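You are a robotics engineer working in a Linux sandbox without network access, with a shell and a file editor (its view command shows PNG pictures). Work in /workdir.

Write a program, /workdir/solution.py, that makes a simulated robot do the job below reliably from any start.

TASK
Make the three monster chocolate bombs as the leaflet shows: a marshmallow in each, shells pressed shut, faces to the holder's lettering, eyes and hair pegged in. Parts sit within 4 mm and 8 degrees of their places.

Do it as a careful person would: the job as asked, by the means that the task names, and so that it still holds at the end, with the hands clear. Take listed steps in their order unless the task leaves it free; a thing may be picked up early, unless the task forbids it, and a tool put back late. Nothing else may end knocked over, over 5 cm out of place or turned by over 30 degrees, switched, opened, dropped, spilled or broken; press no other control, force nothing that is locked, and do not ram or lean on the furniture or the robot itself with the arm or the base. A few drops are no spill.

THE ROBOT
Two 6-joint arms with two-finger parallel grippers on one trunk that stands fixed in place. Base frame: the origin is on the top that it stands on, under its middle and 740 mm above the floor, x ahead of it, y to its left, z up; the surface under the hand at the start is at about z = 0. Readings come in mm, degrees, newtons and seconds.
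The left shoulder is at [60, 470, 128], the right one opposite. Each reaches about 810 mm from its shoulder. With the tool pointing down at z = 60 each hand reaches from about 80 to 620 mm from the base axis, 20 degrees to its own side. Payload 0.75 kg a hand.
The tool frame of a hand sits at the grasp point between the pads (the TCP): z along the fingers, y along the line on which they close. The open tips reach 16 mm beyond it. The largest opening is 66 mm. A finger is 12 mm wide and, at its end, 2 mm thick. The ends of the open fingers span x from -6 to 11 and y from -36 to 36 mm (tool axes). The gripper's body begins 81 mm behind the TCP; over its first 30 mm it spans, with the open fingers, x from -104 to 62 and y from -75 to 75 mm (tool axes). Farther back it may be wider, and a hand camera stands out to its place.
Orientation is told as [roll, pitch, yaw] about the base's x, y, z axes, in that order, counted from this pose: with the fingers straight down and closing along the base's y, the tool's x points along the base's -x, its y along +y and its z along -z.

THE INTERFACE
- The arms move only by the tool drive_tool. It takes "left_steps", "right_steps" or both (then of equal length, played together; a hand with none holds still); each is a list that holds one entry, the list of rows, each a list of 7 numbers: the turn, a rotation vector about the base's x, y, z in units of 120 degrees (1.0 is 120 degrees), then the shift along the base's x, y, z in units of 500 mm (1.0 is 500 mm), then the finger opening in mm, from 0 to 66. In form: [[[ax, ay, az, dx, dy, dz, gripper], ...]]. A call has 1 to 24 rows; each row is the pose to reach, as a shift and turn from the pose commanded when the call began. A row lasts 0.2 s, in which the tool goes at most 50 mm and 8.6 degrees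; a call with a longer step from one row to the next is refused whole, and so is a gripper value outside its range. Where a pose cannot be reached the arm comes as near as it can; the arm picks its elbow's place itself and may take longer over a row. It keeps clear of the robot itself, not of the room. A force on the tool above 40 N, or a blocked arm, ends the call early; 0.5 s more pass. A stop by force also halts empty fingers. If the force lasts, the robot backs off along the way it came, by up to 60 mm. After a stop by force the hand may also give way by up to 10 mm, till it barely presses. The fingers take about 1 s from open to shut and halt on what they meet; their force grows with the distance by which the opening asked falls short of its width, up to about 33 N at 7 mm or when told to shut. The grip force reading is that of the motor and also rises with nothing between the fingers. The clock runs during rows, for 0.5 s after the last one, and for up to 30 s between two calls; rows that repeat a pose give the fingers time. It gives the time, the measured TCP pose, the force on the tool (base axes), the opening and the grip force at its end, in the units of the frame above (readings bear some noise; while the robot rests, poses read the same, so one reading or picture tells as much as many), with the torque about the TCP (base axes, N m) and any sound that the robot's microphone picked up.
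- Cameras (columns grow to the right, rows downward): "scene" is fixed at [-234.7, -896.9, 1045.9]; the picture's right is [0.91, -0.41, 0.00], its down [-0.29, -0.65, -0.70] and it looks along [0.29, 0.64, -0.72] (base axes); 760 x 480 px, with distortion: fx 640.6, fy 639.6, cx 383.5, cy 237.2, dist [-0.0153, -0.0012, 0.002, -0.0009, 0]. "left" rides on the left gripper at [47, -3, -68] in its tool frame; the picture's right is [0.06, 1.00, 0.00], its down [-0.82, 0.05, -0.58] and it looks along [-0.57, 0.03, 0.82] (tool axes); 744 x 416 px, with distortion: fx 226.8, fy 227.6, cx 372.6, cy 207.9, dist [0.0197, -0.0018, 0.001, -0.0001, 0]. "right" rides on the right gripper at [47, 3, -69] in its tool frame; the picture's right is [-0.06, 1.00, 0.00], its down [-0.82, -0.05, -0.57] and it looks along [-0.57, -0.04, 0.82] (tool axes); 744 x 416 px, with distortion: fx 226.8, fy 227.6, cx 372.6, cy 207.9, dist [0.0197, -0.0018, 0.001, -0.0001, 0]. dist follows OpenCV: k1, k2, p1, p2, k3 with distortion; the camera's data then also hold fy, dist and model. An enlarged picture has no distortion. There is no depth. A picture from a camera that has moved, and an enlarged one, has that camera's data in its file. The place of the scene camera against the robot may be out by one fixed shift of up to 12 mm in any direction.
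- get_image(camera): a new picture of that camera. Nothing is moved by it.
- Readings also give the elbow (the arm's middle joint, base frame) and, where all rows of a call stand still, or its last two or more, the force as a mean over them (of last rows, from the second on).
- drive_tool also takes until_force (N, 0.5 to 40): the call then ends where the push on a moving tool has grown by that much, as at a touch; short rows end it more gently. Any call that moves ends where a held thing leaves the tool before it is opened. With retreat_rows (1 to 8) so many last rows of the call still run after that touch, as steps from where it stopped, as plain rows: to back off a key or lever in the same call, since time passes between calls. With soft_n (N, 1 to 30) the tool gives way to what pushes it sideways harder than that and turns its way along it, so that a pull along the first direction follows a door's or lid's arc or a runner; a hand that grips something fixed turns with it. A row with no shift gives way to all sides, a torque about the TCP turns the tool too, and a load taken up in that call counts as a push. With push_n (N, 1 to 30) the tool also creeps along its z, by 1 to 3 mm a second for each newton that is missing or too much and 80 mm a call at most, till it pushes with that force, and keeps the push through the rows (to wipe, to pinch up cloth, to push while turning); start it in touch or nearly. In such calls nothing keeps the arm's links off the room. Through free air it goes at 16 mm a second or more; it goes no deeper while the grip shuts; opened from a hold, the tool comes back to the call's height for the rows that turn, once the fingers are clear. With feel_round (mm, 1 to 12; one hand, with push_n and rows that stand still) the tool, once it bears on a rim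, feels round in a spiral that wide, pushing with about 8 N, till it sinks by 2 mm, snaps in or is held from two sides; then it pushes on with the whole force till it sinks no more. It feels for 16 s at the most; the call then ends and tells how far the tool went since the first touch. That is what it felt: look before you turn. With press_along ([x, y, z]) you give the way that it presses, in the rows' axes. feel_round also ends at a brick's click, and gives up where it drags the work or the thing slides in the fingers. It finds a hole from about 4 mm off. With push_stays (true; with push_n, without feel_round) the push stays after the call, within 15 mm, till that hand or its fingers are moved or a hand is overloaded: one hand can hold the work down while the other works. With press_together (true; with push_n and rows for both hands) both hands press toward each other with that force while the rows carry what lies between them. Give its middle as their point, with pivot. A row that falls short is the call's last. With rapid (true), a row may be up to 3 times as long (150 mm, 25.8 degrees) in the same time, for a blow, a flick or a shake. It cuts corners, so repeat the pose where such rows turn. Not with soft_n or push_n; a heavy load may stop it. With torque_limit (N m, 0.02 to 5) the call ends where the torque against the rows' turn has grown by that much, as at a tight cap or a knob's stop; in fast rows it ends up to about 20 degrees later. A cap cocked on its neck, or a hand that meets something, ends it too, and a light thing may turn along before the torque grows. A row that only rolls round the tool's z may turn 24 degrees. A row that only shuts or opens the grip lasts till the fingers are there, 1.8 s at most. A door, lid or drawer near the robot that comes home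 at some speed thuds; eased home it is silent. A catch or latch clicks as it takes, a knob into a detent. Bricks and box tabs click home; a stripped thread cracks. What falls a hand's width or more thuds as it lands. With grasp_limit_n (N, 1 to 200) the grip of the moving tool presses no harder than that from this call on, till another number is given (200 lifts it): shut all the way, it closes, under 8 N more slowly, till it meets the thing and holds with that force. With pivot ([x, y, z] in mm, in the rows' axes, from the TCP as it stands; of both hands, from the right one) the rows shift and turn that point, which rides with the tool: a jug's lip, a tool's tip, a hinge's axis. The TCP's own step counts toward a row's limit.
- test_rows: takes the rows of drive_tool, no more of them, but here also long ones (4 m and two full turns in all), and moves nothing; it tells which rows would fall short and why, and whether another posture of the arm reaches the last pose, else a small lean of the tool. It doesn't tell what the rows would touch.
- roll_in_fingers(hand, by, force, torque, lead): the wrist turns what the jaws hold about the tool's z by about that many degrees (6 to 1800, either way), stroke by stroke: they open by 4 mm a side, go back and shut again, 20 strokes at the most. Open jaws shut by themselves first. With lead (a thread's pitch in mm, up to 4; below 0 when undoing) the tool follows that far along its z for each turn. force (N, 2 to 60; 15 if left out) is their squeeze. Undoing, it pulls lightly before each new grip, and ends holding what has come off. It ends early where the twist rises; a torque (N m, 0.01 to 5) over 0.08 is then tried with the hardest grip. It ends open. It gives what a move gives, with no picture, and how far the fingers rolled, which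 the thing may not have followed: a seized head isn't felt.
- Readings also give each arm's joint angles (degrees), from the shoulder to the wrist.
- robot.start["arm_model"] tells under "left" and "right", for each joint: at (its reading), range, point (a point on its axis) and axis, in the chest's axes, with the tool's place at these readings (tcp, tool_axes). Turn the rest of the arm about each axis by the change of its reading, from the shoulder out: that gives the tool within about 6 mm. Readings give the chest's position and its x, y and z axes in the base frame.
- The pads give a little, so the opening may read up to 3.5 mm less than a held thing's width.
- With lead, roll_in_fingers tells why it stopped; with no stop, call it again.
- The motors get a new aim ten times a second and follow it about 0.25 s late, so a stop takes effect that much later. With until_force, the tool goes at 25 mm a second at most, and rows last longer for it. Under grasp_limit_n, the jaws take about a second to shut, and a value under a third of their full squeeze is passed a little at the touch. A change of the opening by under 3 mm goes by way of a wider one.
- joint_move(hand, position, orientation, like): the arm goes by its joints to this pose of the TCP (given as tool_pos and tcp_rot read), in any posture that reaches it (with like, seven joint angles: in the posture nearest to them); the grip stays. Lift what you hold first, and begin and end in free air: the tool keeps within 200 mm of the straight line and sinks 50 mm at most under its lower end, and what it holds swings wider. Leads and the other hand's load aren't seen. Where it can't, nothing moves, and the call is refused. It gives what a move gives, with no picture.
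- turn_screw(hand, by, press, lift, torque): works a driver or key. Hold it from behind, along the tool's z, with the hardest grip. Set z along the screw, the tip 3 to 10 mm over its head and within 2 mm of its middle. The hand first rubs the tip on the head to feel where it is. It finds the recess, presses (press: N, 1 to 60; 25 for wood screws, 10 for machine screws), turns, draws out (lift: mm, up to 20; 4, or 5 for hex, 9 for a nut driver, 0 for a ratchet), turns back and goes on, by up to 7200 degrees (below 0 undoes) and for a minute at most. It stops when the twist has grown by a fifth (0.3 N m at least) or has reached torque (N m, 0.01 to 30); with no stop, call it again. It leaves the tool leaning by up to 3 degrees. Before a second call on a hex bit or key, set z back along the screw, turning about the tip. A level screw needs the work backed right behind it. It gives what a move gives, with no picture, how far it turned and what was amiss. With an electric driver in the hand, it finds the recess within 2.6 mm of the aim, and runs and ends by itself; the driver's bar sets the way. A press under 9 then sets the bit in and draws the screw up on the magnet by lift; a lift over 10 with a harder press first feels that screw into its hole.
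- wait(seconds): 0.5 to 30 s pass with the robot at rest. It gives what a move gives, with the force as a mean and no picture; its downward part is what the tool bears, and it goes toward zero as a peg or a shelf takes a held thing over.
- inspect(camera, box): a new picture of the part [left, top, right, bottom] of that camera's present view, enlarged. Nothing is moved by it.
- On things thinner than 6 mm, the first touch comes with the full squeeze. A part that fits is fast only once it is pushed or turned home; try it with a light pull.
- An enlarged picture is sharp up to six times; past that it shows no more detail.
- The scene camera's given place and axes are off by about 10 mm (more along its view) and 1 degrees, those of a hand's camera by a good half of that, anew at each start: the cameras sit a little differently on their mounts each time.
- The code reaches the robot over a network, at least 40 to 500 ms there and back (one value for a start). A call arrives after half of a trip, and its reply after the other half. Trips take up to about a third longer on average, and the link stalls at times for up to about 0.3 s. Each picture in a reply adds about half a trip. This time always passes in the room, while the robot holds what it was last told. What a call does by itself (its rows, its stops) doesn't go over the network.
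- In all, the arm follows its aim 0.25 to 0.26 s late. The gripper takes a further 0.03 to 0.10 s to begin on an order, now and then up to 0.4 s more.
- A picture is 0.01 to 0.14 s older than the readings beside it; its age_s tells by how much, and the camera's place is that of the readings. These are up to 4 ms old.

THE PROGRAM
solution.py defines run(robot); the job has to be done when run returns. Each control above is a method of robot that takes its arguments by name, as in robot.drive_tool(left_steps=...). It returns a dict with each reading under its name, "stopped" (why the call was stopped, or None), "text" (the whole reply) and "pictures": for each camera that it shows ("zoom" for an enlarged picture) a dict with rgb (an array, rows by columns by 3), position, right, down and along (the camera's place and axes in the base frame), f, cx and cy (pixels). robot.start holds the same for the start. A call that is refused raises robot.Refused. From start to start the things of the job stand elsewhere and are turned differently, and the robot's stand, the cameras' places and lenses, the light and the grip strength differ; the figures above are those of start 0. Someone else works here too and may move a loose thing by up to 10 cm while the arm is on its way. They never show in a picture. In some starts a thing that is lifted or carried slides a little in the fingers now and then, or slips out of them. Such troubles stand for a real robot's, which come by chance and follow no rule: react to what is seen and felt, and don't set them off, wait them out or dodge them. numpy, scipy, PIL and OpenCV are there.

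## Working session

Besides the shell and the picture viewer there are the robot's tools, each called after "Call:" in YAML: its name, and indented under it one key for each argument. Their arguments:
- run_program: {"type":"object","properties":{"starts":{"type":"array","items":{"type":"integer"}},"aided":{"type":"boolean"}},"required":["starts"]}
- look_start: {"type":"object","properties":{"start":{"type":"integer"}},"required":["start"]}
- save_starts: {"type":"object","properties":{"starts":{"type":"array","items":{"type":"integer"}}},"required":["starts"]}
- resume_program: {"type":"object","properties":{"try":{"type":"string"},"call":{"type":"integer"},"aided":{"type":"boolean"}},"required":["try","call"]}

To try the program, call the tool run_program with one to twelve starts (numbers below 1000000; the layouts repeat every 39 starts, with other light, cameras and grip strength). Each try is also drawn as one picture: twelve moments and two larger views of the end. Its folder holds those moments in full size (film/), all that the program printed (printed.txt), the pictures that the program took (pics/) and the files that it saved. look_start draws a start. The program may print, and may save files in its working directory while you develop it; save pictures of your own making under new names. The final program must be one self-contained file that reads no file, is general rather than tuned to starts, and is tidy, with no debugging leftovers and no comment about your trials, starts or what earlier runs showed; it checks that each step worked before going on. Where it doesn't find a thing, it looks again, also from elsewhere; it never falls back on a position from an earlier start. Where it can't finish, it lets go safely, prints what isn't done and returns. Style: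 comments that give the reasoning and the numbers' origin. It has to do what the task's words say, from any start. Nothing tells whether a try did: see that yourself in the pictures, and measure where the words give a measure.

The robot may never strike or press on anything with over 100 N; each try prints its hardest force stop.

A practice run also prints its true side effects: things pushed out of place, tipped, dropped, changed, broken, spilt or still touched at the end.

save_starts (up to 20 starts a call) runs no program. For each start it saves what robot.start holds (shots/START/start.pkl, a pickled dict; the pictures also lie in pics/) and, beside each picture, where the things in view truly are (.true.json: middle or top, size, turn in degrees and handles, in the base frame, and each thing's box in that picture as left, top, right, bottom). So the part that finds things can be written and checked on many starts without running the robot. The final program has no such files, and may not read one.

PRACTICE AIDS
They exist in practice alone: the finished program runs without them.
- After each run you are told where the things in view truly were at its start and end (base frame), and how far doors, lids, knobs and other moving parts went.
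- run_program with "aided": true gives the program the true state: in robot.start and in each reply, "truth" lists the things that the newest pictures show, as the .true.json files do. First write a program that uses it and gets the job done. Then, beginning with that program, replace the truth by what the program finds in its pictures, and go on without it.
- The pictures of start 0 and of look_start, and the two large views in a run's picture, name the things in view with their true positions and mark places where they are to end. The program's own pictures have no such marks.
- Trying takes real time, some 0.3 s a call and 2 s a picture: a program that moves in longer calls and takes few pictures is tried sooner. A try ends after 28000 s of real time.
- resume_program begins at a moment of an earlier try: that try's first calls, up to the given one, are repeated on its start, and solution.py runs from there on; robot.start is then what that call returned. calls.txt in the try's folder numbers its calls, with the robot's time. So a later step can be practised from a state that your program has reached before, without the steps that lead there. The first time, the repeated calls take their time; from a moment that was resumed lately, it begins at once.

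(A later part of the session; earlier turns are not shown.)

```bash
cd /workdir && cat src/h_plan.py src/b_arm.py
```

```text
# ---------------------------------------------------------------- planning

# The hand as points in the tool frame, from the given sizes and from pictures of it.
HAND_BODY = np.concatenate([
    grid([-33, 33], np.linspace(-75, 75, 13), [-75]), grid([-33, 33], [-75, 75], [-103]),
    grid([41, 62], np.linspace(-24, 24, 5), [-76]), grid([62], [-24, 0, 24], [-88, -100]),
    grid([-55, -68, -80, -92], np.linspace(-24, 24, 5), [-97]), grid([-104], np.linspace(-24, 24, 5), [-108, -128, -148]),
    lathe((45, -150), (45, -200), (45, -240), count=8)])
# The fingertips reach this far past the axis of a part; the hand waits this far above its work.
OVERSHOOT, HOVER = 3.0, 32.0
# No loose part stands taller than this, wherever someone may have put it.
CRUISE = 62.0
LEANS = np.arange(-180, 180, 7.5)


def finger_points(gap):
    sections = np.array([finger_section(back, gap) for back in (0, 2.5, 5, 8, 12, 17, 23, 30, 39, 50, 62)])
    finger = np.concatenate([sections, (sections[:, :2] + sections[:, 2:]) / 2], 1).reshape(-1, 3)
    return np.r_[finger, finger * [1, -1, 1]]


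def grasps(kind, spins):
    """Tool poses in a part's frame that close across its axis, by spin about it and lean to it."""
    spin, lean = grid(spins, LEANS).T
    height = np.interp(abs(lean), [0, 45, 90, 135, 180], kind.grip)
    return shift(height[:, None] * Z) @ downward(spin, lean) @ shift(OVERSHOOT * Z - TIP)


def strain(arm, q):
    """A cost that grows as a posture nears the joints' limits, or the last 25 mm of the arm's reach."""
    leeway = arm.leeway(q)
    return np.where(leeway > 0, (np.maximum(20 - leeway, 0) / 12) ** 2 + np.maximum(48 - q[..., 2], 0) / 12, np.inf)


def working_costs(world, arm, tools, opening, part):
    """How awkward it is to come straight down to each tool pose; infinite where it cannot be done."""
    lean, roll = angle(axis_of(tools), -Z), abs(angle(tools[:, :3, 1], Z) - 90)
    costs = np.where((lean < (72 if part.kind.rights_at else 56)) & (roll < (12 if part.kind.slim else 20)),
                     (lean / 40) ** 2 + np.maximum(roll - 12, 0), np.inf)
    able = np.isfinite(costs)
    costs[able] += np.maximum(*(strain(arm, arm.solve(shift(up * Z) @ tools[able])) for up in (0, HOVER)))
    for T in world.mishaps:
        costs += 2 * (norm(place(tools) - place(T)) < 12) * (angle(tools[:, :3, 0], T[:3, 0]) < 25)
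    # Leaning fingers may sweep over a neighbour with their upper part as they close.
    closed = finger_points(min(opening, part.kind.width))
    fingers = np.r_[finger_points(opening), closed[closed[:, 2] < 0]]
    # For a shell the fingertips may at a pinch be planned into the ground: they hold it when they stop short.
    for points, rises, least, ample, pinch in ((HAND_BODY, [0, 20, 40], 4, 16, 0), (fingers, [0, 7], 0.3, 3.5, 3)):
        able = np.isfinite(costs)
        room = np.min([world.clearance(apply(tools[able], points) + up * Z, [part]).min(1) for up in rises], 0)
        costs[able] += np.where(room > least - pinch * (not part.kind.slim), 4 * (np.maximum(ample - room, 0) / (ample - least)) ** 2, np.inf)
    return costs


class Seat:
    """A place for a part of one kind, fixed to a slab or to the part in another seat.

    The part first meets its base entry mm above the seat, and is pushed home with this force.
    """

    def __init__(self, world, kind, base, offset, entry=0.0, force=0.0):
        self.world, self.kind, self.base, self.offset = world, kind, base, offset
        self.entry, self.force, self.part, self.tries = entry, force, None, 0

    @property
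    def pose(self):
        return (self.base.part.pose if isinstance(self.base, Seat) else self.world.slabs[self.base]) @ self.offset

    @property
    def bottom(self):
        """The height of the lowest that can be seen of a part in this seat."""
        return self.pose[2, 3] + (4 if self.kind.pegged else self.kind.foot)

    def holds(self, part):
        """Whether a part sits here as it should, with a margin on the task's 4 mm and 8 degrees."""
        if part.kind is MARSHMALLOWS:
            # It is the same either way up, and may slide by 2 mm when the face goes on, so it is centred finely.
            allowed = 3.4 if part is self.part else min(1.4 + 0.4 * self.tries, 3.4)
            return norm((part.centre - place(self.pose))[:2]) < allowed and abs(axis_of(part.pose)[2]) > 0.996
        # Shells are centred by what they sit in.
        off = place(part.pose) - place(self.pose)
        return norm(off[:2]) < 4 and abs(off[2]) < 4.5 and angle(axis_of(part.pose), Z) < (5 if part.kind.faced else 6)

    def cocks(self, part):
        """Whether a face is nearly on its bottom shell, but rides on the rim with one side of its lip."""
        return part.kind.faced and norm(place(part.pose) - place(self.pose)) < 9 and angle(axis_of(part.pose), Z) < 25

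    def blocked_by(self, part):
        return norm(part.centre - apply(self.pose, [self.kind.middle])[0]) < 0.4 * (part.kind.width + self.kind.width)

    def take(self, part):
        """Count a part as seated. A round one takes the seat's axes, for what is built on it."""
        if not part.kind.faced:
            part.pose = shift((part.centre - place(self.pose)) * [1, 1, 0]) @ self.pose
        self.part = part


def level_spins(pose, step=15):
    """Spins about a part's axis, beginning with one at which the fingers close on the level."""
    return np.arange(0, 360, step) + heading(pose[2, :3])


def opening_for(width, letting_go=False):
    return min(width + (5.5 if letting_go else 10), OPEN)


def resting_places(world, arms, part, tilts):
    """Seats where a part can be put down at these tilts, to be taken in another way or by the other hand."""
    kind, mat = part.kind, world.slabs[MAT]
    points = apply(mat, grid(np.arange(-125, 126, 25), np.arange(-350, 351, 25), [0]))
    room = world.clearance(points[:, None] + ring(kind.width / 2 + 14, 14, 12), [part]).min(1)
    points = points[(room > 12) & (world.floor(points) == MAT_TOP) & (world.clearance(points + 14 * Z, [part]) > 12)]
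    reaches = np.array([norm((points - place(arm.base))[:, :2]) for arm in arms])
    # Wanted: a place well within each arm's reach, and places that both can reach; all with room around.
    chosen, roomy = [], world.clearance(points[:, None] + ring(75, 30, 12), [part]).mean(1)
    for wish in (abs(reaches[0] - 380), abs(reaches[1] - 380), abs(reaches[1] - 450), reaches.max(0), reaches.max(0)):
        apart = np.min([norm(points - other) for other in chosen] + [np.full(len(points), 99)], 0)
        chosen.append(points[np.argmin(wish - 9 * roomy + 0.1 * norm(points - part.centre) + 999 * (apart < 60))])
    seats = [Seat(world, kind, MAT, inverse(mat) @ lying(kind, point, tilt, yaw)) for point in chosen for tilt in tilts
             for yaw in (np.arange(0, 360, 45) if tilt % 180 or kind.faced else [0])]
    if kind.pegged:
        holes = BOARD_HOLES[world.clearance(apply(world.slabs[BOARD], BOARD_HOLES + 14 * Z), [part]) > 12]
        seats += [Seat(world, kind, BOARD, shift(hole - PEG_LENGTH * Z), PEG_LENGTH, TOUCH) for hole in holes[::2]]
    return seats


Leg = namedtuple('Leg', 'cost part arm grasp seat')


def first_leg(world, arms, part, goal, detours):
    """The first pick and place on the cheapest way to the goal, by way of resting places if allowed.

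    A grasp stays the same from pick to place. A round part may turn about its axis meanwhile,
    so only its lean must suit both ends; a face must also keep its spin, while a marshmallow
    may even swap ends. The way of an overturned shell ends where it can fall upright.
    """
    kind = part.kind

    def table(pose, opening, sighted):
        tools = pose @ grasps(kind, level_spins(part.pose if kind.faced else pose))
        costs = np.array([working_costs(world, arm, tools, opening, part) for arm in arms])
        # A flat line of sight confuses a thing's height with its place.
        sight = angle(apply(tools, [place(arms[0].mount)])[:, 0] - place(tools), Z)
        costs += sighted * (np.maximum(sight - 38, 0) / 22) ** 2
        return costs.reshape(len(arms), -1, len(LEANS))

    def shared(costs):
        if kind is MARSHMALLOWS:
            costs = np.minimum(costs, np.roll(costs, len(LEANS) // 2, -1))
        return costs if kind.faced else costs.min(1, keepdims=True)

    def changes(seat):
        telling = 0 if kind.faced else 2
        return norm(place(seat.pose) - place(part.pose)) > 12 or angle(seat.pose[:3, telling], part.pose[:3, telling]) > 20

    goals = resting_places(world, arms, part, kind.rights_at - np.array([0, 15])) if kind.rights_at else [goal]
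    seats = goals + list(filter(changes, resting_places(world, arms, part, kind.steady) if detours else []))
    ends = np.array([shared(table(seat.pose, opening_for(kind.width, seat is goal), seat is goal)) for seat in seats])
    flat = ends.reshape(len(seats), -1)
    # Every further pick and place costs as much as one rather awkward grasp.
    between = np.array([(flat + row).min(1) for row in flat]) + 4
    onward = np.array([angle(axis_of(seat.pose), Z) / 15 * (seat is not goal) if seat in goals else np.inf for seat in seats])
    for _ in range(3):
        onward = np.minimum(onward, (between + onward).min(1))
    # A part that seems sunk into its ground is only mismeasured; that must not rule out a low grasp.
    sunk = np.clip(world.floor(part.centre[None])[0] - part.bottom, 0, 2.5)
    totals = table(shift(sunk * Z) @ part.pose, opening_for(kind.width), bool(kind.rights_at)) + ends + onward[:, None, None, None]
    seat, arm, spin, lean = np.unravel_index(totals.argmin(), totals.shape)
    return Leg(totals.min(), part, arms[arm], grasps(kind, level_spins(part.pose))[spin * len(LEANS) + lean], seats[seat])


def endwise_leg(world, arm, part):
    """For a lying part beside which no finger fits: it is taken by its two ends and laid down in the open."""
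    kind = part.kind
    holds = shift(kind.middle) @ downward(*grid(level_spins(part.pose), [-90, 90]).T) @ turn(Z, 90) @ shift(OVERSHOOT * Z - TIP)

    def costs(pose):
        return working_costs(world, arm, pose @ holds, opening_for(kind.top), part)
    seat = min(resting_places(world, [arm, arm], part, [90]), key=lambda seat: costs(seat.pose).min())
    return Leg(costs(part.pose).min() + costs(seat.pose).min(), part, arm, holds[costs(part.pose).argmin()], seat)


def raised(arm, q, height):
    """The posture with the hand so much higher; beyond its reach the shoulder alone lifts it."""
    higher = arm.solve(shift(height * Z) @ arm.forward(q))
    return higher if arm.leeway(higher) > 0 else q - np.eye(6)[1] * height / 9


def home(arm):
    """Folded up on its own side, out of the other arm's way."""
    return arm.solve(shift(place(arm.base) + [230, 0, 92]) @ downward(0))


def way_to(world, arm, goal, gap, load, part):
    """Postures that take the hand, and the load (points in the tool frame), to goal as low as is safe."""
    points = np.r_[HAND_BODY, finger_points(gap), load]
    ends = np.array([arm.joints, goal])
    tools = arm.forward(ends)
    lows = apply(tools, points)[..., 2].min(1)
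    far = norm(np.diff(place(tools), axis=0))[0] > 70 or norm(rotation_between(*tools)) > 30
    rooms = world.clearance(apply(tools, points), [part]).min(1)
    # Failing the direct way, the arm goes by its home, or folds up before it swings round.
    for via in ([], [home(arm)], [np.r_[q[0], home(arm)[1:]] for q in ends]):
        for height in [0] * (not far) + [CRUISE + up for up in (0, 20, 40, 70, 100)]:
            first, last = (raised(arm, q, max(height - low, 0)) for q, low in zip(ends, lows))
            way = [ends[0], first, *via, last, goal]
            path = arm.forward(np.concatenate([np.linspace(a, b, 6 + int(abs(a - b).max() / 1.5)) for a, b in zip(way, way[1:])]))
            swept = apply(path, points)
            # Near its ends a way cannot have more room than they have; elsewhere it keeps 10 mm.
            away = norm((place(path)[:, None] - place(tools))[..., :2])
            needed = np.minimum((np.minimum(0.7 * rooms, rooms - 2) + 0.06 * away).min(1), 10)
            if (world.clearance(swept, [part]).min(1) > needed).all() and swept[..., 2].min() > min(*lows, CRUISE) - 8:
                return way[1:]
    raise Trouble(f'there is no free way for the {arm.hand} hand')


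def vantage(world, arms, point, slant, earlier=(), distance=200):
    """An arm and posture whose camera sees a point between its open fingers, slant degrees off the vertical.

    Good ones are close by, have a free line of sight and differ from the earlier views.
    """
    yaw, pitch, extra = grid(np.arange(0, 360, 15), [0, -12, -24, 12], [0, -10, -22]).T
    bearing = slant + extra + pitch
    sight = axis_of(downward(yaw, -(slant + extra)))
    cameras = point - distance * sight
    costs = np.where((bearing > 5) & (bearing < 55), abs(pitch) / 40 - extra / 6, np.inf)
    line = point - sight[:, None] * np.arange(14, 120, 6)[:, None]
    costs += np.maximum(8 - world.clearance(line).min(1), 0) / 2
    for other in [spot.point for spot in world.spots] + [thing.centre for thing in world.parts]:
        if 9 < norm(other - point) < 70:
            costs += np.maximum(20 - norm(np.cross(other - point, sight)), 0) / 4
    for view in earlier:
        costs += np.maximum(70 - abs(wrap(yaw - heading(point - place(view.pose)))), 0) / 10
    options = []
    for arm in arms:
        tools = shift(cameras) @ downward(yaw, pitch) @ shift(-place(arm.mount))
        q = arm.solve(tools)
        total = costs + strain(arm, q) + np.nan_to_num(abs(q - arm.joints) @ [3, 1, 1, 1, 1, 0.7]) / 150
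        able = np.flatnonzero(np.isfinite(total))
        hand = apply(tools[able], np.r_[HAND_BODY, finger_points(OPEN)])
        safe = (world.clearance(hand).min(1) > 18) & (hand[..., 2].min(1) > CRUISE)
        options += [(total[k], arm, q[k]) for k in able[safe]]
    if not options:
        raise Trouble(f'there is no place from which to look at {point.round()}')
    return min(options, key=lambda option: option[0])[1:]


# ---------------------------------------------------------------- the arms

# Link lengths as robot.start["arm_model"] gives them.
UPPER_ARM = np.array([59.5, 0, 300])
FOREARM = 300.0
WRIST_TO_TCP = 199.85
# Joint ranges less room for lag; elbow and wrist also stay off their stretched positions.
JOINT_LOW = np.array([-150, -98, 25, -120, 14, -166])
JOINT_HIGH = np.array([150, 65, 165, 120, 120, 166])
# Measured on the arm: degrees that a joint yields per N m, and that friction holds it back.
COMPLIANCE = np.array([0.6, 0.2, 0.2, 1.0, 0.8, 1.0])
FRICTION = np.array([0.2, 0.5, 0.42, 0.13, 0.17, 0.3])
SAG_SHARE = 0.7
OPEN = 66.0
# Friction alone shows as up to 4 N in the upward force of a free descent; this much is a touch.
TOUCH = 6.0
# The middle of the fingers' ends in the tool frame, as the hand camera shows them.
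TIP = np.array([3.5, 0, 16.0])


class Chain:
    """Kinematics of one arm. A posture is its six joint angles; the third of the seven read is fixed."""

    def __init__(self, hand):
        self.side = -1 if hand == 'left' else 1
        self.base = shift([60.0, -470.0 * self.side, 128.0])

    def frames(self, q):
        """The frames of the six joints and of the tool, for one or many postures."""
        q = np.moveaxis(np.asarray(q, float), -1, 0)
        steps = (self.base @ turn(Z, self.side * q[0]), turn(Y, q[1]),
                 shift(UPPER_ARM) @ turn(Y, q[2]), shift(FOREARM * Z) @ turn(Z, self.side * q[3]),
                 turn(Y, q[4]), turn(Z, self.side * q[5]), shift(WRIST_TO_TCP * Z))
        frames = [steps[0]]
        for step in steps[1:]:
            frames.append(frames[-1] @ step)
        return frames

    def forward(self, q):
        return self.frames(q)[-1]

    def solve(self, T):
        """The elbow-up posture(s) for tool pose(s) T; NaN where out of reach."""
        T = inverse(self.base) @ T
        wrist = place(T) - WRIST_TO_TCP * axis_of(T)
        span, upper = norm(wrist), norm(UPPER_ARM)
        waist, slope = heading(wrist), angle(wrist, Z)
        with np.errstate(invalid='ignore'):
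            at_shoulder = np.degrees(np.arccos((upper**2 + span**2 - FOREARM**2) / (2 * upper * span)))
            at_wrist = np.degrees(np.arccos((FOREARM**2 + span**2 - upper**2) / (2 * FOREARM * span)))
        lift, fore = slope - at_shoulder - angle(UPPER_ARM, Z), slope + at_wrist
        M = turn(Y, -np.nan_to_num(fore)) @ turn(Z, -waist) @ T
        return np.stack([self.side * waist, lift, fore - lift, self.side * heading(axis_of(M)),
                         angle(axis_of(M), Z), self.side * heading(M[..., 2, :2] * [-1, 1])], -1)

    def leeway(self, q):
        """Degrees to the nearest joint limit; below 0 where the posture is not to be had."""
        return np.nan_to_num(np.minimum(q - JOINT_LOW, JOINT_HIGH - q).min(-1), nan=-99)

    def jacobian(self, q, point=None):
        """Shift of a point (default: the TCP) and turn of the tool per degree of each joint."""
        frames = self.frames(q)
        point = place(frames[-1]) if point is None else point
        axes = np.array([F[:3, 1] if j in (1, 2, 4) else self.side * F[:3, 2] for j, F in enumerate(frames[:6])])
        levers = point - np.array([place(F) for F in frames[:6]])
        return np.c_[np.radians(np.cross(axes, levers)), axes].T

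    def give(self, q, point, force):
        """Degrees by which each joint yields to a force at a point."""
        return COMPLIANCE * (np.degrees(self.jacobian(q, point)[:3].T) @ force) / 1000

    def sag(self, q):
        """Yield under the weights of upper arm, forearm and hand (N, fitted to the readings)."""
        frames = self.frames(q)
        weights = ((1, 0.7 * UPPER_ARM, 8), (2, 170 * Z, 8.3), (5, [-15, 0, 75], 8.8))
        return SAG_SHARE * sum(self.give(q, apply(frames[j], [at])[0], -weight * Z) * (np.arange(6) <= j)
                               for j, at, weight in weights)


class Arm(Chain):
    """The true arm, with moves that allow for its sag and friction.

    self.told is the arm that the readings describe; the true one differs by its joints' zero
    errors, the place of its base and the mount of its camera, which are all calibrated.
    """

    def __init__(self, robot, hand):
        super().__init__(hand)
        self.robot, self.hand, self.told = robot, hand, Chain(hand)
        self.zero_error = np.zeros(6)
        self.take(robot.start)
        self.told_mount = inverse(self.told.forward(self.read)) @ camera_pose(robot.start['pictures'][hand])
        self.mount = self.finger_mount = self.told_mount
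        self.opening = float(np.clip(self.gap, 0, OPEN))
        self.aim = self.read - self.sag(self.read)
        self.bias, self.lead = np.zeros((2, 6))
        self.snapped = False
        self.lens = robot.start['pictures'][hand]

    def take(self, reply):
        """Keep the readings. The TCP's place is read finer than the joints, so it refines them."""
        q = np.delete(reply[self.hand + '_joint angles'], 2)
        J = self.told.jacobian(q)[:3]
        miss = reply[self.hand + '_tool_pos'] - place(self.told.forward(q))
        self.read = q + J.T @ np.linalg.solve(J @ J.T + np.eye(3), miss)
        self.gap = reply[self.hand + '_finger_gap']
        self.force = np.array(reply.get(self.hand + '_mean force') or reply[self.hand + '_contact_force'])

    @property
    def joints(self):
        return self.read + self.zero_error

    @property
    def pose(self):
        return self.forward(self.joints)

    @property
    def tip(self):
        return apply(self.pose, [TIP])[0]

    @property
    def touching(self):
        return self.force[2] > TOUCH

    def send(self, aims, opening=None, **options):
        """Drive through postures of the motors' aim, 24 rows a call, and listen for a snap."""
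        self.opening = self.opening if opening is None else float(np.clip(opening, 0, OPEN))
        for first in range(0, len(aims), 24):
            start, poses = self.told.forward(self.aim), self.told.forward(aims[first:first + 24])
            rows = np.c_[rotation_between(start, poses) / 120, (place(poses) - place(start)) / 500,
                         np.full(len(poses), self.opening)]
            try:
                reply = self.robot.drive_tool(**{self.hand + '_steps': [rows.tolist()]}, **options)
            except self.robot.Refused as refusal:
                raise Trouble(f'a move was refused: {refusal}') from refusal
            self.take(reply)
            self.snapped |= any(line.startswith('heard') and 'snap' in line for line in reply['text'].splitlines())
            # After a stop the robot takes the measured pose as its aim.
            self.aim = self.read.copy() if reply['stopped'] else np.array(aims[first:first + 24][-1])
            if reply['stopped']:
                raise Trouble(reply['stopped'])
            if 'out of reach' in reply['text']:
                # The robot's aim has stayed where the arm got to.
                self.aim = self.read - self.sag(self.read) + self.bias + self.lead
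                raise Trouble(f'the {self.hand} arm fell short of a pose')

    def rows_through(self, aims, pace):
        """Rows from the present aim through these aims, easing in and out.

        At pace 1 a row goes 46 mm or 8 degrees, just inside what the robot accepts.
        """
        corners = np.array([self.aim, *aims])
        fine = np.concatenate([np.linspace(a, b, 24) for a, b in zip(corners, corners[1:])])
        poses = self.forward(fine)
        steps = np.maximum(norm(np.diff(place(poses), axis=0)) / 46,
                           norm(rotation_between(poses[:-1], poses[1:])) / 8)
        along = np.r_[0, np.cumsum(steps + 1e-9)] / pace
        count = int(np.ceil(along[-1]))
        speeds = np.r_[0.5, np.ones(count - 1), 0.5, 0.2] if along[-1] > 0.6 else np.ones(1)
        stations = np.cumsum(speeds) / speeds.sum() * along[-1]
        return np.array([np.interp(stations, along, column) for column in fine.T]).T

    def drive(self, postures, opening=None, pace=1.0, push=None):
        """Go through true postures. push is the force with which the fingertips are to bear down.

        Each joint is aimed ahead by its sag and by its friction in the direction it is to go.
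        What is left over after a free move is learnt as a bias for the next one.
        """
        before, aims = self.read, []
        lead = np.clip(self.aim - self.read + self.sag(self.read) - self.bias, -FRICTION, FRICTION)
        for q in np.array(postures) - self.zero_error:
            travel = q - before
            lead = np.clip(lead + 12 * FRICTION * travel, -FRICTION, FRICTION)
            aims.append(q - self.sag(q) + lead + self.bias)
            before = q
        if push:
            aims[-1] = aims[-1] + self.give(postures[-1], self.tip, -push * Z)
        rows, self.lead = self.rows_through(aims, pace), lead
        self.send(np.r_[rows, np.tile(rows[-1], (1 if push is None else 2, 1))], opening)
        if push is None and not self.touching:
            lag = self.aim - self.read + self.sag(self.read) - self.bias
            expected = np.where(abs(travel) > 0.2, lead, np.clip(lag, -FRICTION, FRICTION))
            bias = self.bias + 0.75 * (lag - expected)
            # No joint is off by more than 3 degrees; any excess is an error in the aim as kept here.
            self.bias = np.clip(bias, -3, 3)
            self.aim = self.aim - (bias - self.bias)

    def reach(self, T):
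        q = self.solve(T)
        if self.leeway(q) < -4:
            raise Trouble(f"a place is out of the {self.hand} arm's reach")
        return q

    def posture_near(self, T):
        """The posture for a tool pose close by, sparing the joints that move least exactly.

        Waist and roll make no short moves, and shoulder and elbow no short ones back. The other
        joints make up for them at the fingertips, at the price of a slight turn.
        """
        q = self.reach(T)
        back = (q - self.joints) * self.lead < 0
        still = (abs(q - self.joints) < 0.8) & [True, back[1], back[2], False, False, True]
        J = self.jacobian(q, apply(T, [TIP])[0]) * np.array([1, 1, 1, 0.3, 0.3, 0.3])[:, None]
        change = np.where(still, self.joints - q, 0)
        change[~still] = np.linalg.lstsq(J[:, ~still], -J @ change, rcond=None)[0]
        return q + change

    def miss(self, T):
        return apply(T, [TIP])[0] - self.tip

    def above(self, T):
        return -self.miss(T)[2]

    def nudge(self, miss):
        """Make good a sideways miss of the fingertips with the wrist alone, which has the least friction."""
        wrist = [3, 4]
        J = self.jacobian(self.joints, self.tip)[:2, wrist]
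        change = np.zeros(6)
        change[wrist] = np.clip(np.linalg.solve(J.T @ J + 0.3 * np.eye(2), J.T @ miss[:2]), -1.5, 1.5)
        turned = change * self.lead < 0
        ahead = np.where(turned, np.clip(6 * change, -1, 1) * FRICTION, 0)
        self.lead = self.lead + 2 * ahead
        self.send([self.aim + change + ahead] * 2)

    def descend(self, T, tolerance):
        """Come down onto a pose in ever shorter steps, each making good the last one's error.

        The first step ends straight down, so that all joints have taken up their friction in
        the right sense. A touch ends the descent.
        """
        self.drive([self.reach(shift(height * Z) @ T) for height in (25, 12.5)], pace=0.45)
        for height in (4.5, 0, 0):
            if not self.touching and self.above(T) > height + 1.3:
                self.drive([self.posture_near(shift(height * Z) @ T)], pace=0.12)
        for _ in range(4):
            if not self.touching and norm(self.miss(T)[:2]) > tolerance:
                self.nudge(self.miss(T))
        if self.touching:
            self.ease()

    def bear_down(self, T, force):
        """Go down to a pose and up to 5 mm past it, till the hand bears with this force or a snap is heard."""
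        push = 0
        for _ in range(12):
            height = self.above(T)
            if self.force[2] > force or push > force + 9 or height < -5 or self.snapped:
                break
            self.drive([self.posture_near(shift((height - np.clip(height, 0, 4)) * Z) @ T)], pace=0.1, push=push)
            push += 3 * (height - self.above(T) < 1.5)
        if self.touching:
            self.ease()

    def ease(self):
        """Stop pressing on whatever the hand touches."""
        self.drive([self.joints], pace=0.2, push=0)

    def grip(self, opening, **options):
        """Move only the fingers."""
        self.send([self.aim] * 3, opening, **options)


def camera_pose(picture):
    T = shift(picture['position'])
    T[:3, :3] = Rotation.from_matrix(np.transpose([picture[k] for k in ('right', 'down', 'along')])).as_matrix()
    return T
```

```bash
cd /workdir && cat src/g_find.py src/d_shapes.py
```

```text
# ---------------------------------------------------------------- finding the parts

# A spot's point lies this high above whatever the part rests on.
SPOT_HEIGHT = 9.0
Spot = namedtuple('Spot', 'family point strength')


def oddities(view, world):
    """Where a picture differs from the bare surfaces: one map for each family, and where it tells."""
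    surface = np.zeros(view.clear.shape, np.uint8)

    def paint(points, label):
        # Cut at the plane just before the camera, so that corners behind it do no harm.
        points = np.linspace(points[:, None], points[None], 12).reshape(-1, 3)
        points = points[view.local(points)[:, 2] > 25]
        if len(points) > 2:
            cv2.fillConvexPoly(surface, cv2.convexHull(np.int32(np.round(view.project(points)))), label)

    paint(grid(*TABLE.T + [-12, 12], [0]), 1)
    for label, shape in enumerate((MAT, BOARD, HOLDER), 2):
        paint(apply(world.slabs[shape], box(*shape.size[:2], -shape.size[2], 0)), label)
    paint(apply(world.slabs[LEAFLET], box(*LEAFLET.size[:2] + 8, -6, 0)), 0)
    for T, solids in ((np.eye(4), ROBOT), (world.slabs[HOLDER], PAPER_CASES)):
        for x, y, z, radius, wide, high, _ in solids:
            paint(apply(T, lathe((radius + wide + 3, z - high), (radius + wide + 3, z + high), count=12, centre=(x, y))), 0)
    paint(apply(world.slabs[HOLDER], LETTERING), 0)
    for part in world.parts:
        paint(apply(part.pose, part.kind.bounds), 0)
    surface *= cv2.erode(view.clear, np.ones((3, 3)))
    change = view.channel(np.eye(3))
    for label in range(5):
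        if (surface == label).any():
            change[surface == label] -= np.median(change[surface == label], 0) if label else change[surface == 0]
    # Lamps and soft shadows vary slowly; a wide median takes them out and leaves small things.
    slow = (cv2.medianBlur(np.uint8(np.clip(change * 100 + 128, 0, 255)), 61) - 128.0) / 100
    # Against the blue mat even grey looks warm, by about 0.45.
    hues = np.array([change @ TINTS[colour] - 0.45 * (colour == 'orange') * (surface == 2) for colour in COLOURS])
    tints = dict(zip(COLOURS, np.clip(hues / 0.3 - 0.9, 0, 1) * (hues == hues.max(0))))
    plain = 1 - np.max(list(tints.values()), 0)
    change = change - np.clip(slow, -0.35, 0.35)
    # The wooden board is as red as a white part, but less blue by about 0.45 and darker by 0.25.
    white = np.where(surface == 3, np.minimum(change @ BLUE / 0.2, change @ LIGHT / 0.11), change @ WHITE / 0.14)
    maps = dict(tints, white=np.clip(white - 0.6, 0, 1) * plain, dark=np.clip(change @ DARK / 0.3 - 1, 0, 1) * plain)
    return {family: np.float32(image) for family, image in maps.items()}, np.uint8(surface > 0)


def find_spots(views, world):
    """Places that look like a part from most views that cover them. Known parts are left out."""
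    step = 2
    xs, ys = (np.arange(low, high, step) for low, high in TABLE.T)
    points = grid(xs, ys, [0])
    points[:, 2] = world.floor(points) + SPOT_HEIGHT
    points = points.reshape(len(xs), len(ys), 3)
    sums, weight = {}, np.zeros(points.shape[:2])
    for view in views:
        maps, tells = oddities(view, world)
        pixels = view.project(points)
        # Steep, near views count most; beyond 60 degrees things hide one another.
        steep = np.maximum((view.pose[2, 3] - points[..., 2]) / norm(points - place(view.pose)) - 0.45, 0)
        share = steep * sample(tells, pixels, cv2.INTER_NEAREST)
        weight += share
        for family, image in maps.items():
            sums[family] = sums.get(family, 0) + share * sample(image, pixels)
    spots, free = [], np.ones(weight.shape, bool)
    for family in ('green', 'purple', 'orange', 'dark', 'white'):
        # A bottom shell shows its colour only in a ring round the cocoa.
        radius, hollow, sure = (SHELL, 17, 0.35) if family in COLOURS else (6.5, 0, 0.35 if family == 'white' else 0.6)
        away = np.hypot(*np.meshgrid(*[np.arange(-28, 29, step)] * 2))
        disc = np.float32((hollow <= away) & (away <= radius))
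        strength = cv2.filter2D(sums[family] / (weight + 0.03) * free, -1, disc / disc.sum())
        while strength.max() > 0.7 * sure:
            point = points.reshape(-1, 3)[strength.argmax()]
            # A marshmallow is wider than the disc: take the middle of the strong patch.
            point = points[(norm(points - point) < 13) & (strength > 0.85 * strength.max())].mean(0)
            spots.append(Spot(family, point, strength.max()))
            # Only a sure spot keeps the other families off its place.
            if strength.max() > sure:
                free &= norm(points - point) > radius + 5
            strength[norm(points - point) < radius + 21] = 0
    return spots


def lying(kind, point, tilt, direction):
    """The pose of a part that rests on a top at this point, its axis tilted toward direction."""
    T = turn(Z, direction) @ turn(Y, tilt) @ shift(-kind.middle)
    lowest = apply(T, np.r_[kind.shape.points, [kind.foot * Z]])[:, 2].min()
    return shift(point - lowest * Z) @ T


def turn_face(T, views, most_tilt):
    """Turn a face about its dome's centre till its bores, mouth and scar fall on dark places."""
    tilts = grid(*[np.arange(-most_tilt, most_tilt + 1, 3)] * 2, [0])
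    poses = shift(place(T)) @ turn(tilts[norm(tilts) <= most_tilt]) @ turn(Z, np.arange(0, 360, 4))[:, None]
    marks = np.r_[np.repeat(SOCKETS - 0.6 * Z, 2, 0), MOUTH[::4], SCAR[1::2]]
    scores = np.zeros(poses.shape[:2])
    for view in views:
        scale = view.f / norm(place(T) - place(view.pose))
        fine, coarse = (cv2.GaussianBlur(view.channel(DARK), (0, 0), blur * scale) for blur in (0.7, 3))
        darkness = np.tanh((fine - coarse) / 0.2) * view.clear
        for row, tilted in zip(scores, poses):
            points = apply(tilted, marks)
            facing = angle(points - place(T), place(view.pose) - points) < 80
            row += (sample(darkness, view.project(points)) * facing).mean(1)
    return poses.reshape(-1, 4, 4)[scores.argmax()]


def identify(kinds, point, views, world):
    """Try these kinds of one family in every way that they can rest near a point.

    Returns (merit, kind, pose) for the best fit of each kind and tilt, the best first. The merit
    is by how much more of its edges agree than is usual for the kind.
    """
    shell = kinds[0].family in COLOURS
    steps = [np.arange(-15, 15.1, 2.5) if shell else np.arange(-10.5, 10.6, 1.5)] * 2
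    floors = list(np.unique(world.floor(point + np.r_[[[0, 0, 0]], ring(25 if shell else 10, 0, 8)])))
    # It may also sit in a bottom shell, lean in a face's socket, or stand in a hole of the board.
    perched = int(point[2] - SPOT_HEIGHT > floors[-1] + 4)
    floors += [point[2] - SPOT_HEIGHT] * perched
    floors += [floors[-1] - PEG_LENGTH] * int(not shell and floors[-1] == world.slabs[BOARD][2, 3])
    found = []
    for kind in kinds:
        for tilt in kind.rests + (20, 36) * perched * kind.pegged:
            turns = [0] if tilt in (0, 180) else np.arange(0, 360, 30 if shell else 20)
            tries = [search(kind.shape, lying(kind, np.r_[point[:2], floor], tilt, 0), views, steps, turns, 2.2 if shell else 1.3,
                            kind.middle) for floor in floors]
            found.append((*max(tries, key=lambda result: result[1]), kind, tilt))
    best, results = max(result[1] for result in found), []
    for T, score, kind, tilt in found:
        # A face's score is low till its marks are turned into place.
        if score < best - 0.3 and not kind.faced:
            continue
        # Only shells and lying parts are free to lean; the height is that of the top they rest on.
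        lean = 12 if shell else 0.5 if tilt in (0, 180) else 8
        spread = np.array([4, 4, 4 if shell else 0.7 + 2 * perched, lean, lean, 15])
        if kind.faced:
            T, _ = fit(DOMES[kind.family], T, views, (5, 3, 2, 1), spread, slack=0.4)
            T = turn_face(T, views, 45)
        T, agreement = fit(kind.shape, T, views, (4, 2, 1.5, 1, 0.7) if shell else (2, 1.5, 1, 0.7), spread, slack=0.4)
        results.append((agreement - kind.usual, kind, T))
    return sorted(results, key=lambda result: -result[0])


def colour_of(shell, view):
    """The strongest tint round a shell's rim. Green looks somewhat warm too, so orange has a handicap."""
    rim = apply(shell.pose, ring(26, 0 if shell.kind.stands_for.faced else BOWL_HEIGHT))
    return max(COLOURS, key=lambda colour: np.median(view.values(TINTS[colour], rim)) - 0.2 * (colour == 'orange'))


def spread_in(T, shifts, turns):
    """A covariance, in base axes, from spreads along and about the axes of frame T."""
    axes = np.kron(np.eye(2), T[:3, :3])
    return axes @ np.diag(np.square([*shifts, *turns])) @ axes.T


def refit(kind, T, view, shifts, turns, axes=None):
    """Match a part near pose T in one close view. Returns its pose and how well it agrees.

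    shifts and turns say how far off it may be, along and about the given axes or its own.
    """
    reach = np.arange(-4, 4.1) * min(max(shifts[:2]) / 2, 1)
    start, _ = search(kind.shape, T, [view], [reach] * 2, np.arange(-2, 3) * turns[2] if kind.faced else [0], 1.0)
    spread = spread_in(T if axes is None else axes, shifts, turns)
    return fit(kind.shape, start, [view], (2, 1.5, 1, 0.7), spread, prior=T)


def sound(kind, agreement):
    return agreement > kind.usual - 0.27


def follow(part, view):
    """Refit a part that should be resting where it was. False if it is gone or lies differently."""
    kind, T, turns, axes = part.kind, part.pose, [5, 5, 5 if part.kind.faced else 0.01], None
    tilt = angle(axis_of(T), Z)
    rest = 90 * round(tilt / 90)
    if kind.slim and abs(tilt - rest) < 6:
        # A slim part that stands or lies on a flat top is exactly upright or level, whichever way it points.
        T = tipped_to(T @ shift(kind.middle), axis_of(turn(Z, heading(axis_of(T))) @ turn(Y, rest))) @ shift(-kind.middle)
        turns, axes = [0.7, 0.7, 5 if rest == 90 else 0.01], np.eye(4)
    T, agreement = refit(kind, T, view, [3, 3, 1.5], turns, axes)
    if sound(kind, agreement):
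        part.pose = T
    return sound(kind, agreement)


def check_hold(part, view):
    """Refit how a part sits between the fingers, where it can only slide and turn along the pads."""
    kind, before = part.kind, view.tool @ part.hold
    spreads = ([1.5, 0.4, 1.5], [1.5, 1.5, 2]) if kind.slim else ([2, 0.4, 2], [1.5, 4, 2])
    T, agreement = max(refit(kind, before, view, *spreads, view.tool),
                       fit(kind.shape, before, [view], (2, 1.5, 1, 0.7), spread_in(view.tool, *spreads)), key=lambda result: result[1])
    # A slim part's size tells its distance only to 2 mm, so within that the pick knew better.
    old, new = apply(np.array([before, T]), [kind.middle])[:, 0]
    sight = unit(new - place(view.pose))
    if sound(kind, agreement):
        part.hold = inverse(view.tool) @ shift(kind.slim * np.clip((old - new) @ sight, -2, 2) * sight) @ T
    return sound(kind, agreement)


def covered(seat, view):
    """Whether a peg's head hides its socket: there the picture lacks the colour of the dome."""
    face = seat.base.part
    tint = TINTS[face.kind.family]
    skin = apply(face.pose, lathe((21, 17.5), (25, 11.5), count=24))
    skin = skin[view.sees(skin) & (angle(skin - place(face.pose), place(view.pose) - skin) < 70)]
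    if len(skin) < 5:
        return False
    head = view.values(tint, apply(seat.pose, lathe((3.5, PEG_LENGTH + 2), (4.5, PEG_LENGTH + 2), count=16)))
    return np.median(head) < 0.55 * np.median(view.values(tint, skin))


def upright_in(seat, view):
    """Whether a peg stands straight in its socket: from above, the rim of its head is centred there."""
    rim = Shape([ring(7.4, 15)], tuple(np.negative(TINTS[seat.base.kind.family])), 1.0)
    T, _ = search(rim, seat.pose, [view], [np.arange(-6, 6.1, 0.5)] * 2, [0], 1.0)
    return covered(seat, view) and norm(place(T) - place(seat.pose)) < 2


# ---------------------------------------------------------------- the things, as measured from pictures

MAT_TOP = 12.0
SHELL = 27.5
CASE_PITCH = 85.0
# The leaflet's order, from the left as one reads the holder's lettering.
COLOURS = ('green', 'orange', 'purple')


def box(length, width, low, high):
    return grid([-length / 2, length / 2], [-width / 2, width / 2], [low, high])


def lathe(*profile, count=48, centre=(0, 0)):
    """Points of a round piece from its (radius, height) profile."""
    return np.concatenate([ring(radius, height, count, centre) for radius, height in profile])


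def circle(radius, height, centre=(0, 0)):
    """A closed line round a disc that faces up."""
    points = ring(radius, height, 48, centre)[::-1]
    return np.r_[points, points[:1]]


def slab(length, width, height, channel, spacing, marks=()):
    """A flat box, matched by its top. An edge with a side wall in view is the less sure one."""
    half = np.array([length, width]) / 2

    def trust(points, eye):
        on_edge = abs(points[:, :2]) > half - 0.01
        wall_shows = (on_edge & (np.sign(points[:, :2]) * eye[:2] > half)).any(1)
        return np.where(wall_shows, 0.15, 1.0)
    shape = Shape([box(length, width, 0, 0)], channel, spacing, marks, trust=trust)
    shape.size = np.array([length, width, height])
    return shape


# Holder: origin on top of its plate, x along the cases, the lettering on the -y side.
CASES = np.array([k * CASE_PITCH * X for k in (-1, 0, 1)])
HOLDER = slab(259.5, 99.3, 12, WARM, 7)
LETTERING = box(156, 19, 0, 0) - 41.5 * Y
BOARD_HOLES = grid([-48.2, 0, 48.2], [-42, 0, 42], [0])
BOARD = slab(137, 125.5, 13, WARM, 7, [(circle(2.5, 0, hole), DARK, 1.0, Z) for hole in BOARD_HOLES])
MAT = slab(327.3, 777.5, MAT_TOP, BLUE, 20)
# The leaflet is an A3 sheet that leans back; its origin is the middle of its lower edge.
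LEAFLET_LEAN = turn(Y, -61) @ shift([148.5, 0, 0])
LEAFLET = slab(297, 420, 6, LIGHT, 12)

# Parts: z runs along the axis as in the finished bomb. The origin is the foot, for a face its equator.
PEG_LENGTH = 8.0
PEG = lathe((1.2, 0), (2.5, 2), (2.5, 8), count=16)
EYE = Shape([lathe((7.1, 8), (7.45, 8.5), (7.45, 15), (5.5, 17)), PEG], ANY, 1.0,
            [(circle(3.5, 17.1), DARK, 1.0, Z)])


def side_on(eye):
    """0 for a tuft seen from above, where its glossy cup mirrors the ground; 1 from 45 degrees on."""
    return np.clip((angle(eye, Z) - 25) / 20, 0, 1)


def tuft_outline(points, eye):
    """The hair is ragged, and the cup's lower edge shows only from the side."""
    return np.select([points[:, 2] > 15.5, points[:, 2] < 14], [0.4, 0.1 + 0.9 * side_on(eye)], 1.0)


def tuft_rim(points, eye):
    """From above, the cup's dark rim shows on the side where no hair hides it."""
    return (points[:, :2] @ eye[:2] > 0) * (1 - side_on(eye))


TUFT = Shape([lathe((7.35, 8), (7.35, 15.3)), lathe((5.9, 15.3), (6.4, 22.6)), PEG], DARK, 1.0,
             [(circle(7.1, 15.3), DARK, tuft_rim, Z)], tuft_outline)
MARSHMALLOW = Shape([lathe((9.2, 0), (10.5, 1.4), (10.9, 7), (10.9, 13), (10.5, 18.6), (9.2, 20))], ANY, 1.3)

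BOWL_HEIGHT = 23.0
LIP = 5.0
# Where the pegs go, from a face's origin with x toward its mouth: two eyes and the hair.
SOCKETS = np.array([[4.3, 9.5, 28.4], [4.3, -9.5, 28.4], [-13.2, 0, 28.4]])


def on_dome(x, y):
    """The middle of a line of icing on a face, given as seen from above."""
    return np.c_[x, y, np.sqrt((SHELL + 0.8) ** 2 - x**2 - y**2)]


def stroke(line, half_width, weight):
    """The two edges of a dark line on a face, as marks."""
    side = half_width * unit(np.cross(np.gradient(line, axis=0), line))
    return [(edge, DARK, weight, None) for edge in (line - side, (line + side)[::-1])]


MOUTH = on_dome(18.76 - 1.5 * np.cos(np.linspace(0, 5 * np.pi, 41)), np.linspace(11, -11, 41))
SCAR = on_dome(np.linspace(-13.9, -1.9, 9), np.linspace(-15.5, -18.5, 9))
STITCHES = [on_dome(np.linspace(x, x - 1.25, 4), np.linspace(y, y - 4.5, 4)) for x, y in ((-9.6, -14.45), (-4.55, -15.6))]


def dome(sign, height):
    return lathe(*[(np.sqrt(SHELL**2 - h**2), sign * h) for h in height * np.sin(np.radians(np.arange(0, 91, 7.5)))], count=72)


def bowl_shape(colour):
    return Shape([dome(-1, BOWL_HEIGHT) + BOWL_HEIGHT * Z], TINTS[colour], 2.5,
                 [(circle(24.5, BOWL_HEIGHT), DARK, 0.5, Z)])


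def face_shape(colour):
    bosses = [lathe((5.6, 20), (5.6, z), count=24, centre=(x, y)) for x, y, z in SOCKETS]
    icing = stroke(MOUTH, 0.9, 1.0) + stroke(SCAR, 0.7, 0.6) + [mark for line in STITCHES for mark in stroke(line, 0.65, 0.15)]
    return Shape([dome(1, SHELL), *bosses], TINTS[colour], 2.5, icing)


def hollow_shape(colour):
    """A face seen from below: the lip that fits into the bottom shell rings its dark hollow."""
    return Shape([dome(1, SHELL), lathe((22.4, 0), (22.4, -5.5))], TINTS[colour], 2.5, [(circle(20.6, -5.5)[::-1], DARK, 1.0, -Z)])


DOMES = {colour: Shape([dome(1, SHELL)], TINTS[colour], 2.5) for colour in COLOURS}


def solid(radius, low, high, centre=(0, 0), hollow=0.0, rounding=0.0):
    """An upright cylinder, tube or ball for the clearance checks."""
    inner = hollow or -radius
    return np.array([*centre, (low + high) / 2, (radius + inner) / 2, (radius - inner) / 2, (high - low) / 2, rounding])


class Kind:
    """What the program knows of one sort of part.

    family is what it looks like from afar; rests are the tilts at which it can lie, steady those
    at which it may be put down. grip gives the height at which the fingers cross its axis when
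    they come from above it, at 45, 90 and 135 degrees, and from its foot; force is the squeeze.
    usual is the share of its edges that agree in a sound match.
    """

    def __init__(self, name, family, shape, width, solids, rests, grip, force):
        self.name, self.family, self.shape, self.width, self.solids = name, family, shape, width, solids
        self.rests, self.grip, self.force = rests, grip, force
        self.stands_for, self.rights_at = self, None
        self.faced = name.endswith('face shell')
        self.pegged, self.slim = shape in (EYE, TUFT), family not in COLOURS
        self.steady = [tilt for tilt in rests if tilt in ((90,) if self.pegged else (0, 90, 180))]
        self.usual = 0.7 if shape is TUFT else 0.78 if self.faced else 0.85
        self.foot, self.top = min(s[2] - s[5] for s in solids), shape.points[:, 2].max()
        self.middle = (self.foot + self.top) / 2 * Z
        self.bounds = lathe((width / 2 + 2, self.foot - 1), (width / 2 + 2, self.top + 1), count=12)

    def overturned(self, shape, rests, grip, rights_at):
        """The kind that stands for this one while it lies upside down; let go at the tilt rights_at, it falls upright."""
        kind = Kind(self.name + ', upside down,', self.family, shape, self.width, self.solids, rests, grip, self.force)
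        kind.stands_for, kind.rights_at, kind.usual = self, rights_at, 0.85 if self.faced else 0.95
        return kind


EYES = Kind('eye', 'white', EYE, 15, [solid(7.5, 8, 18), solid(2.5, 0, 8)],
            (0, 52, 90, 123, 180), (11.7, 13.5, 11.5, 10, 12), 30)
TUFTS = Kind('hair tuft', 'dark', TUFT, 15, [solid(7.5, 8, 23), solid(2.5, 0, 8)],
             (0, 52, 90, 180), (11.7, 13.5, 12.5, 12, 13), 30)
MARSHMALLOWS = Kind('marshmallow', 'white', MARSHMALLOW, 22, [solid(11, 0, 20)], (0, 90), (14, 14, 10, 6, 6), 10)
BOWLS = {colour: Kind(colour + ' bottom shell', colour, bowl_shape(colour), 55,
                      [solid(SHELL, 12, BOWL_HEIGHT, hollow=24), solid(24, 0, 12, hollow=18), solid(18, 0, 6)],
                      (0, 20, 35), (21, 24, 20, 20, 20), 12) for colour in COLOURS}
FACES = {colour: Kind(colour + ' face shell', colour, face_shape(colour), 55,
                      [solid(0, 0, 0, rounding=SHELL), solid(24, -LIP, 0)] + [solid(5.7, 20, z, (x, y)) for x, y, z in SOCKETS],
                      (0,), (0.8, 3, 4, 4, 4), 12) for colour in COLOURS}
KINDS = [*BOWLS.values(), MARSHMALLOWS, *FACES.values(), EYES, TUFTS]
# A shell that has fallen may lie upside down. A face's weight acts about 14 mm above its rim, so
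# it rights itself from up to 63 degrees; a bottom shell rolls upright from more than 90.
OVERTURNED = ([FACES[colour].overturned(hollow_shape(colour), (143, 180), (2,) * 5, 57) for colour in COLOURS]
              + [BOWLS[colour].overturned(bowl_shape(colour), (180,), (15, 15, 15, 15, 18), 75) for colour in COLOURS])
```

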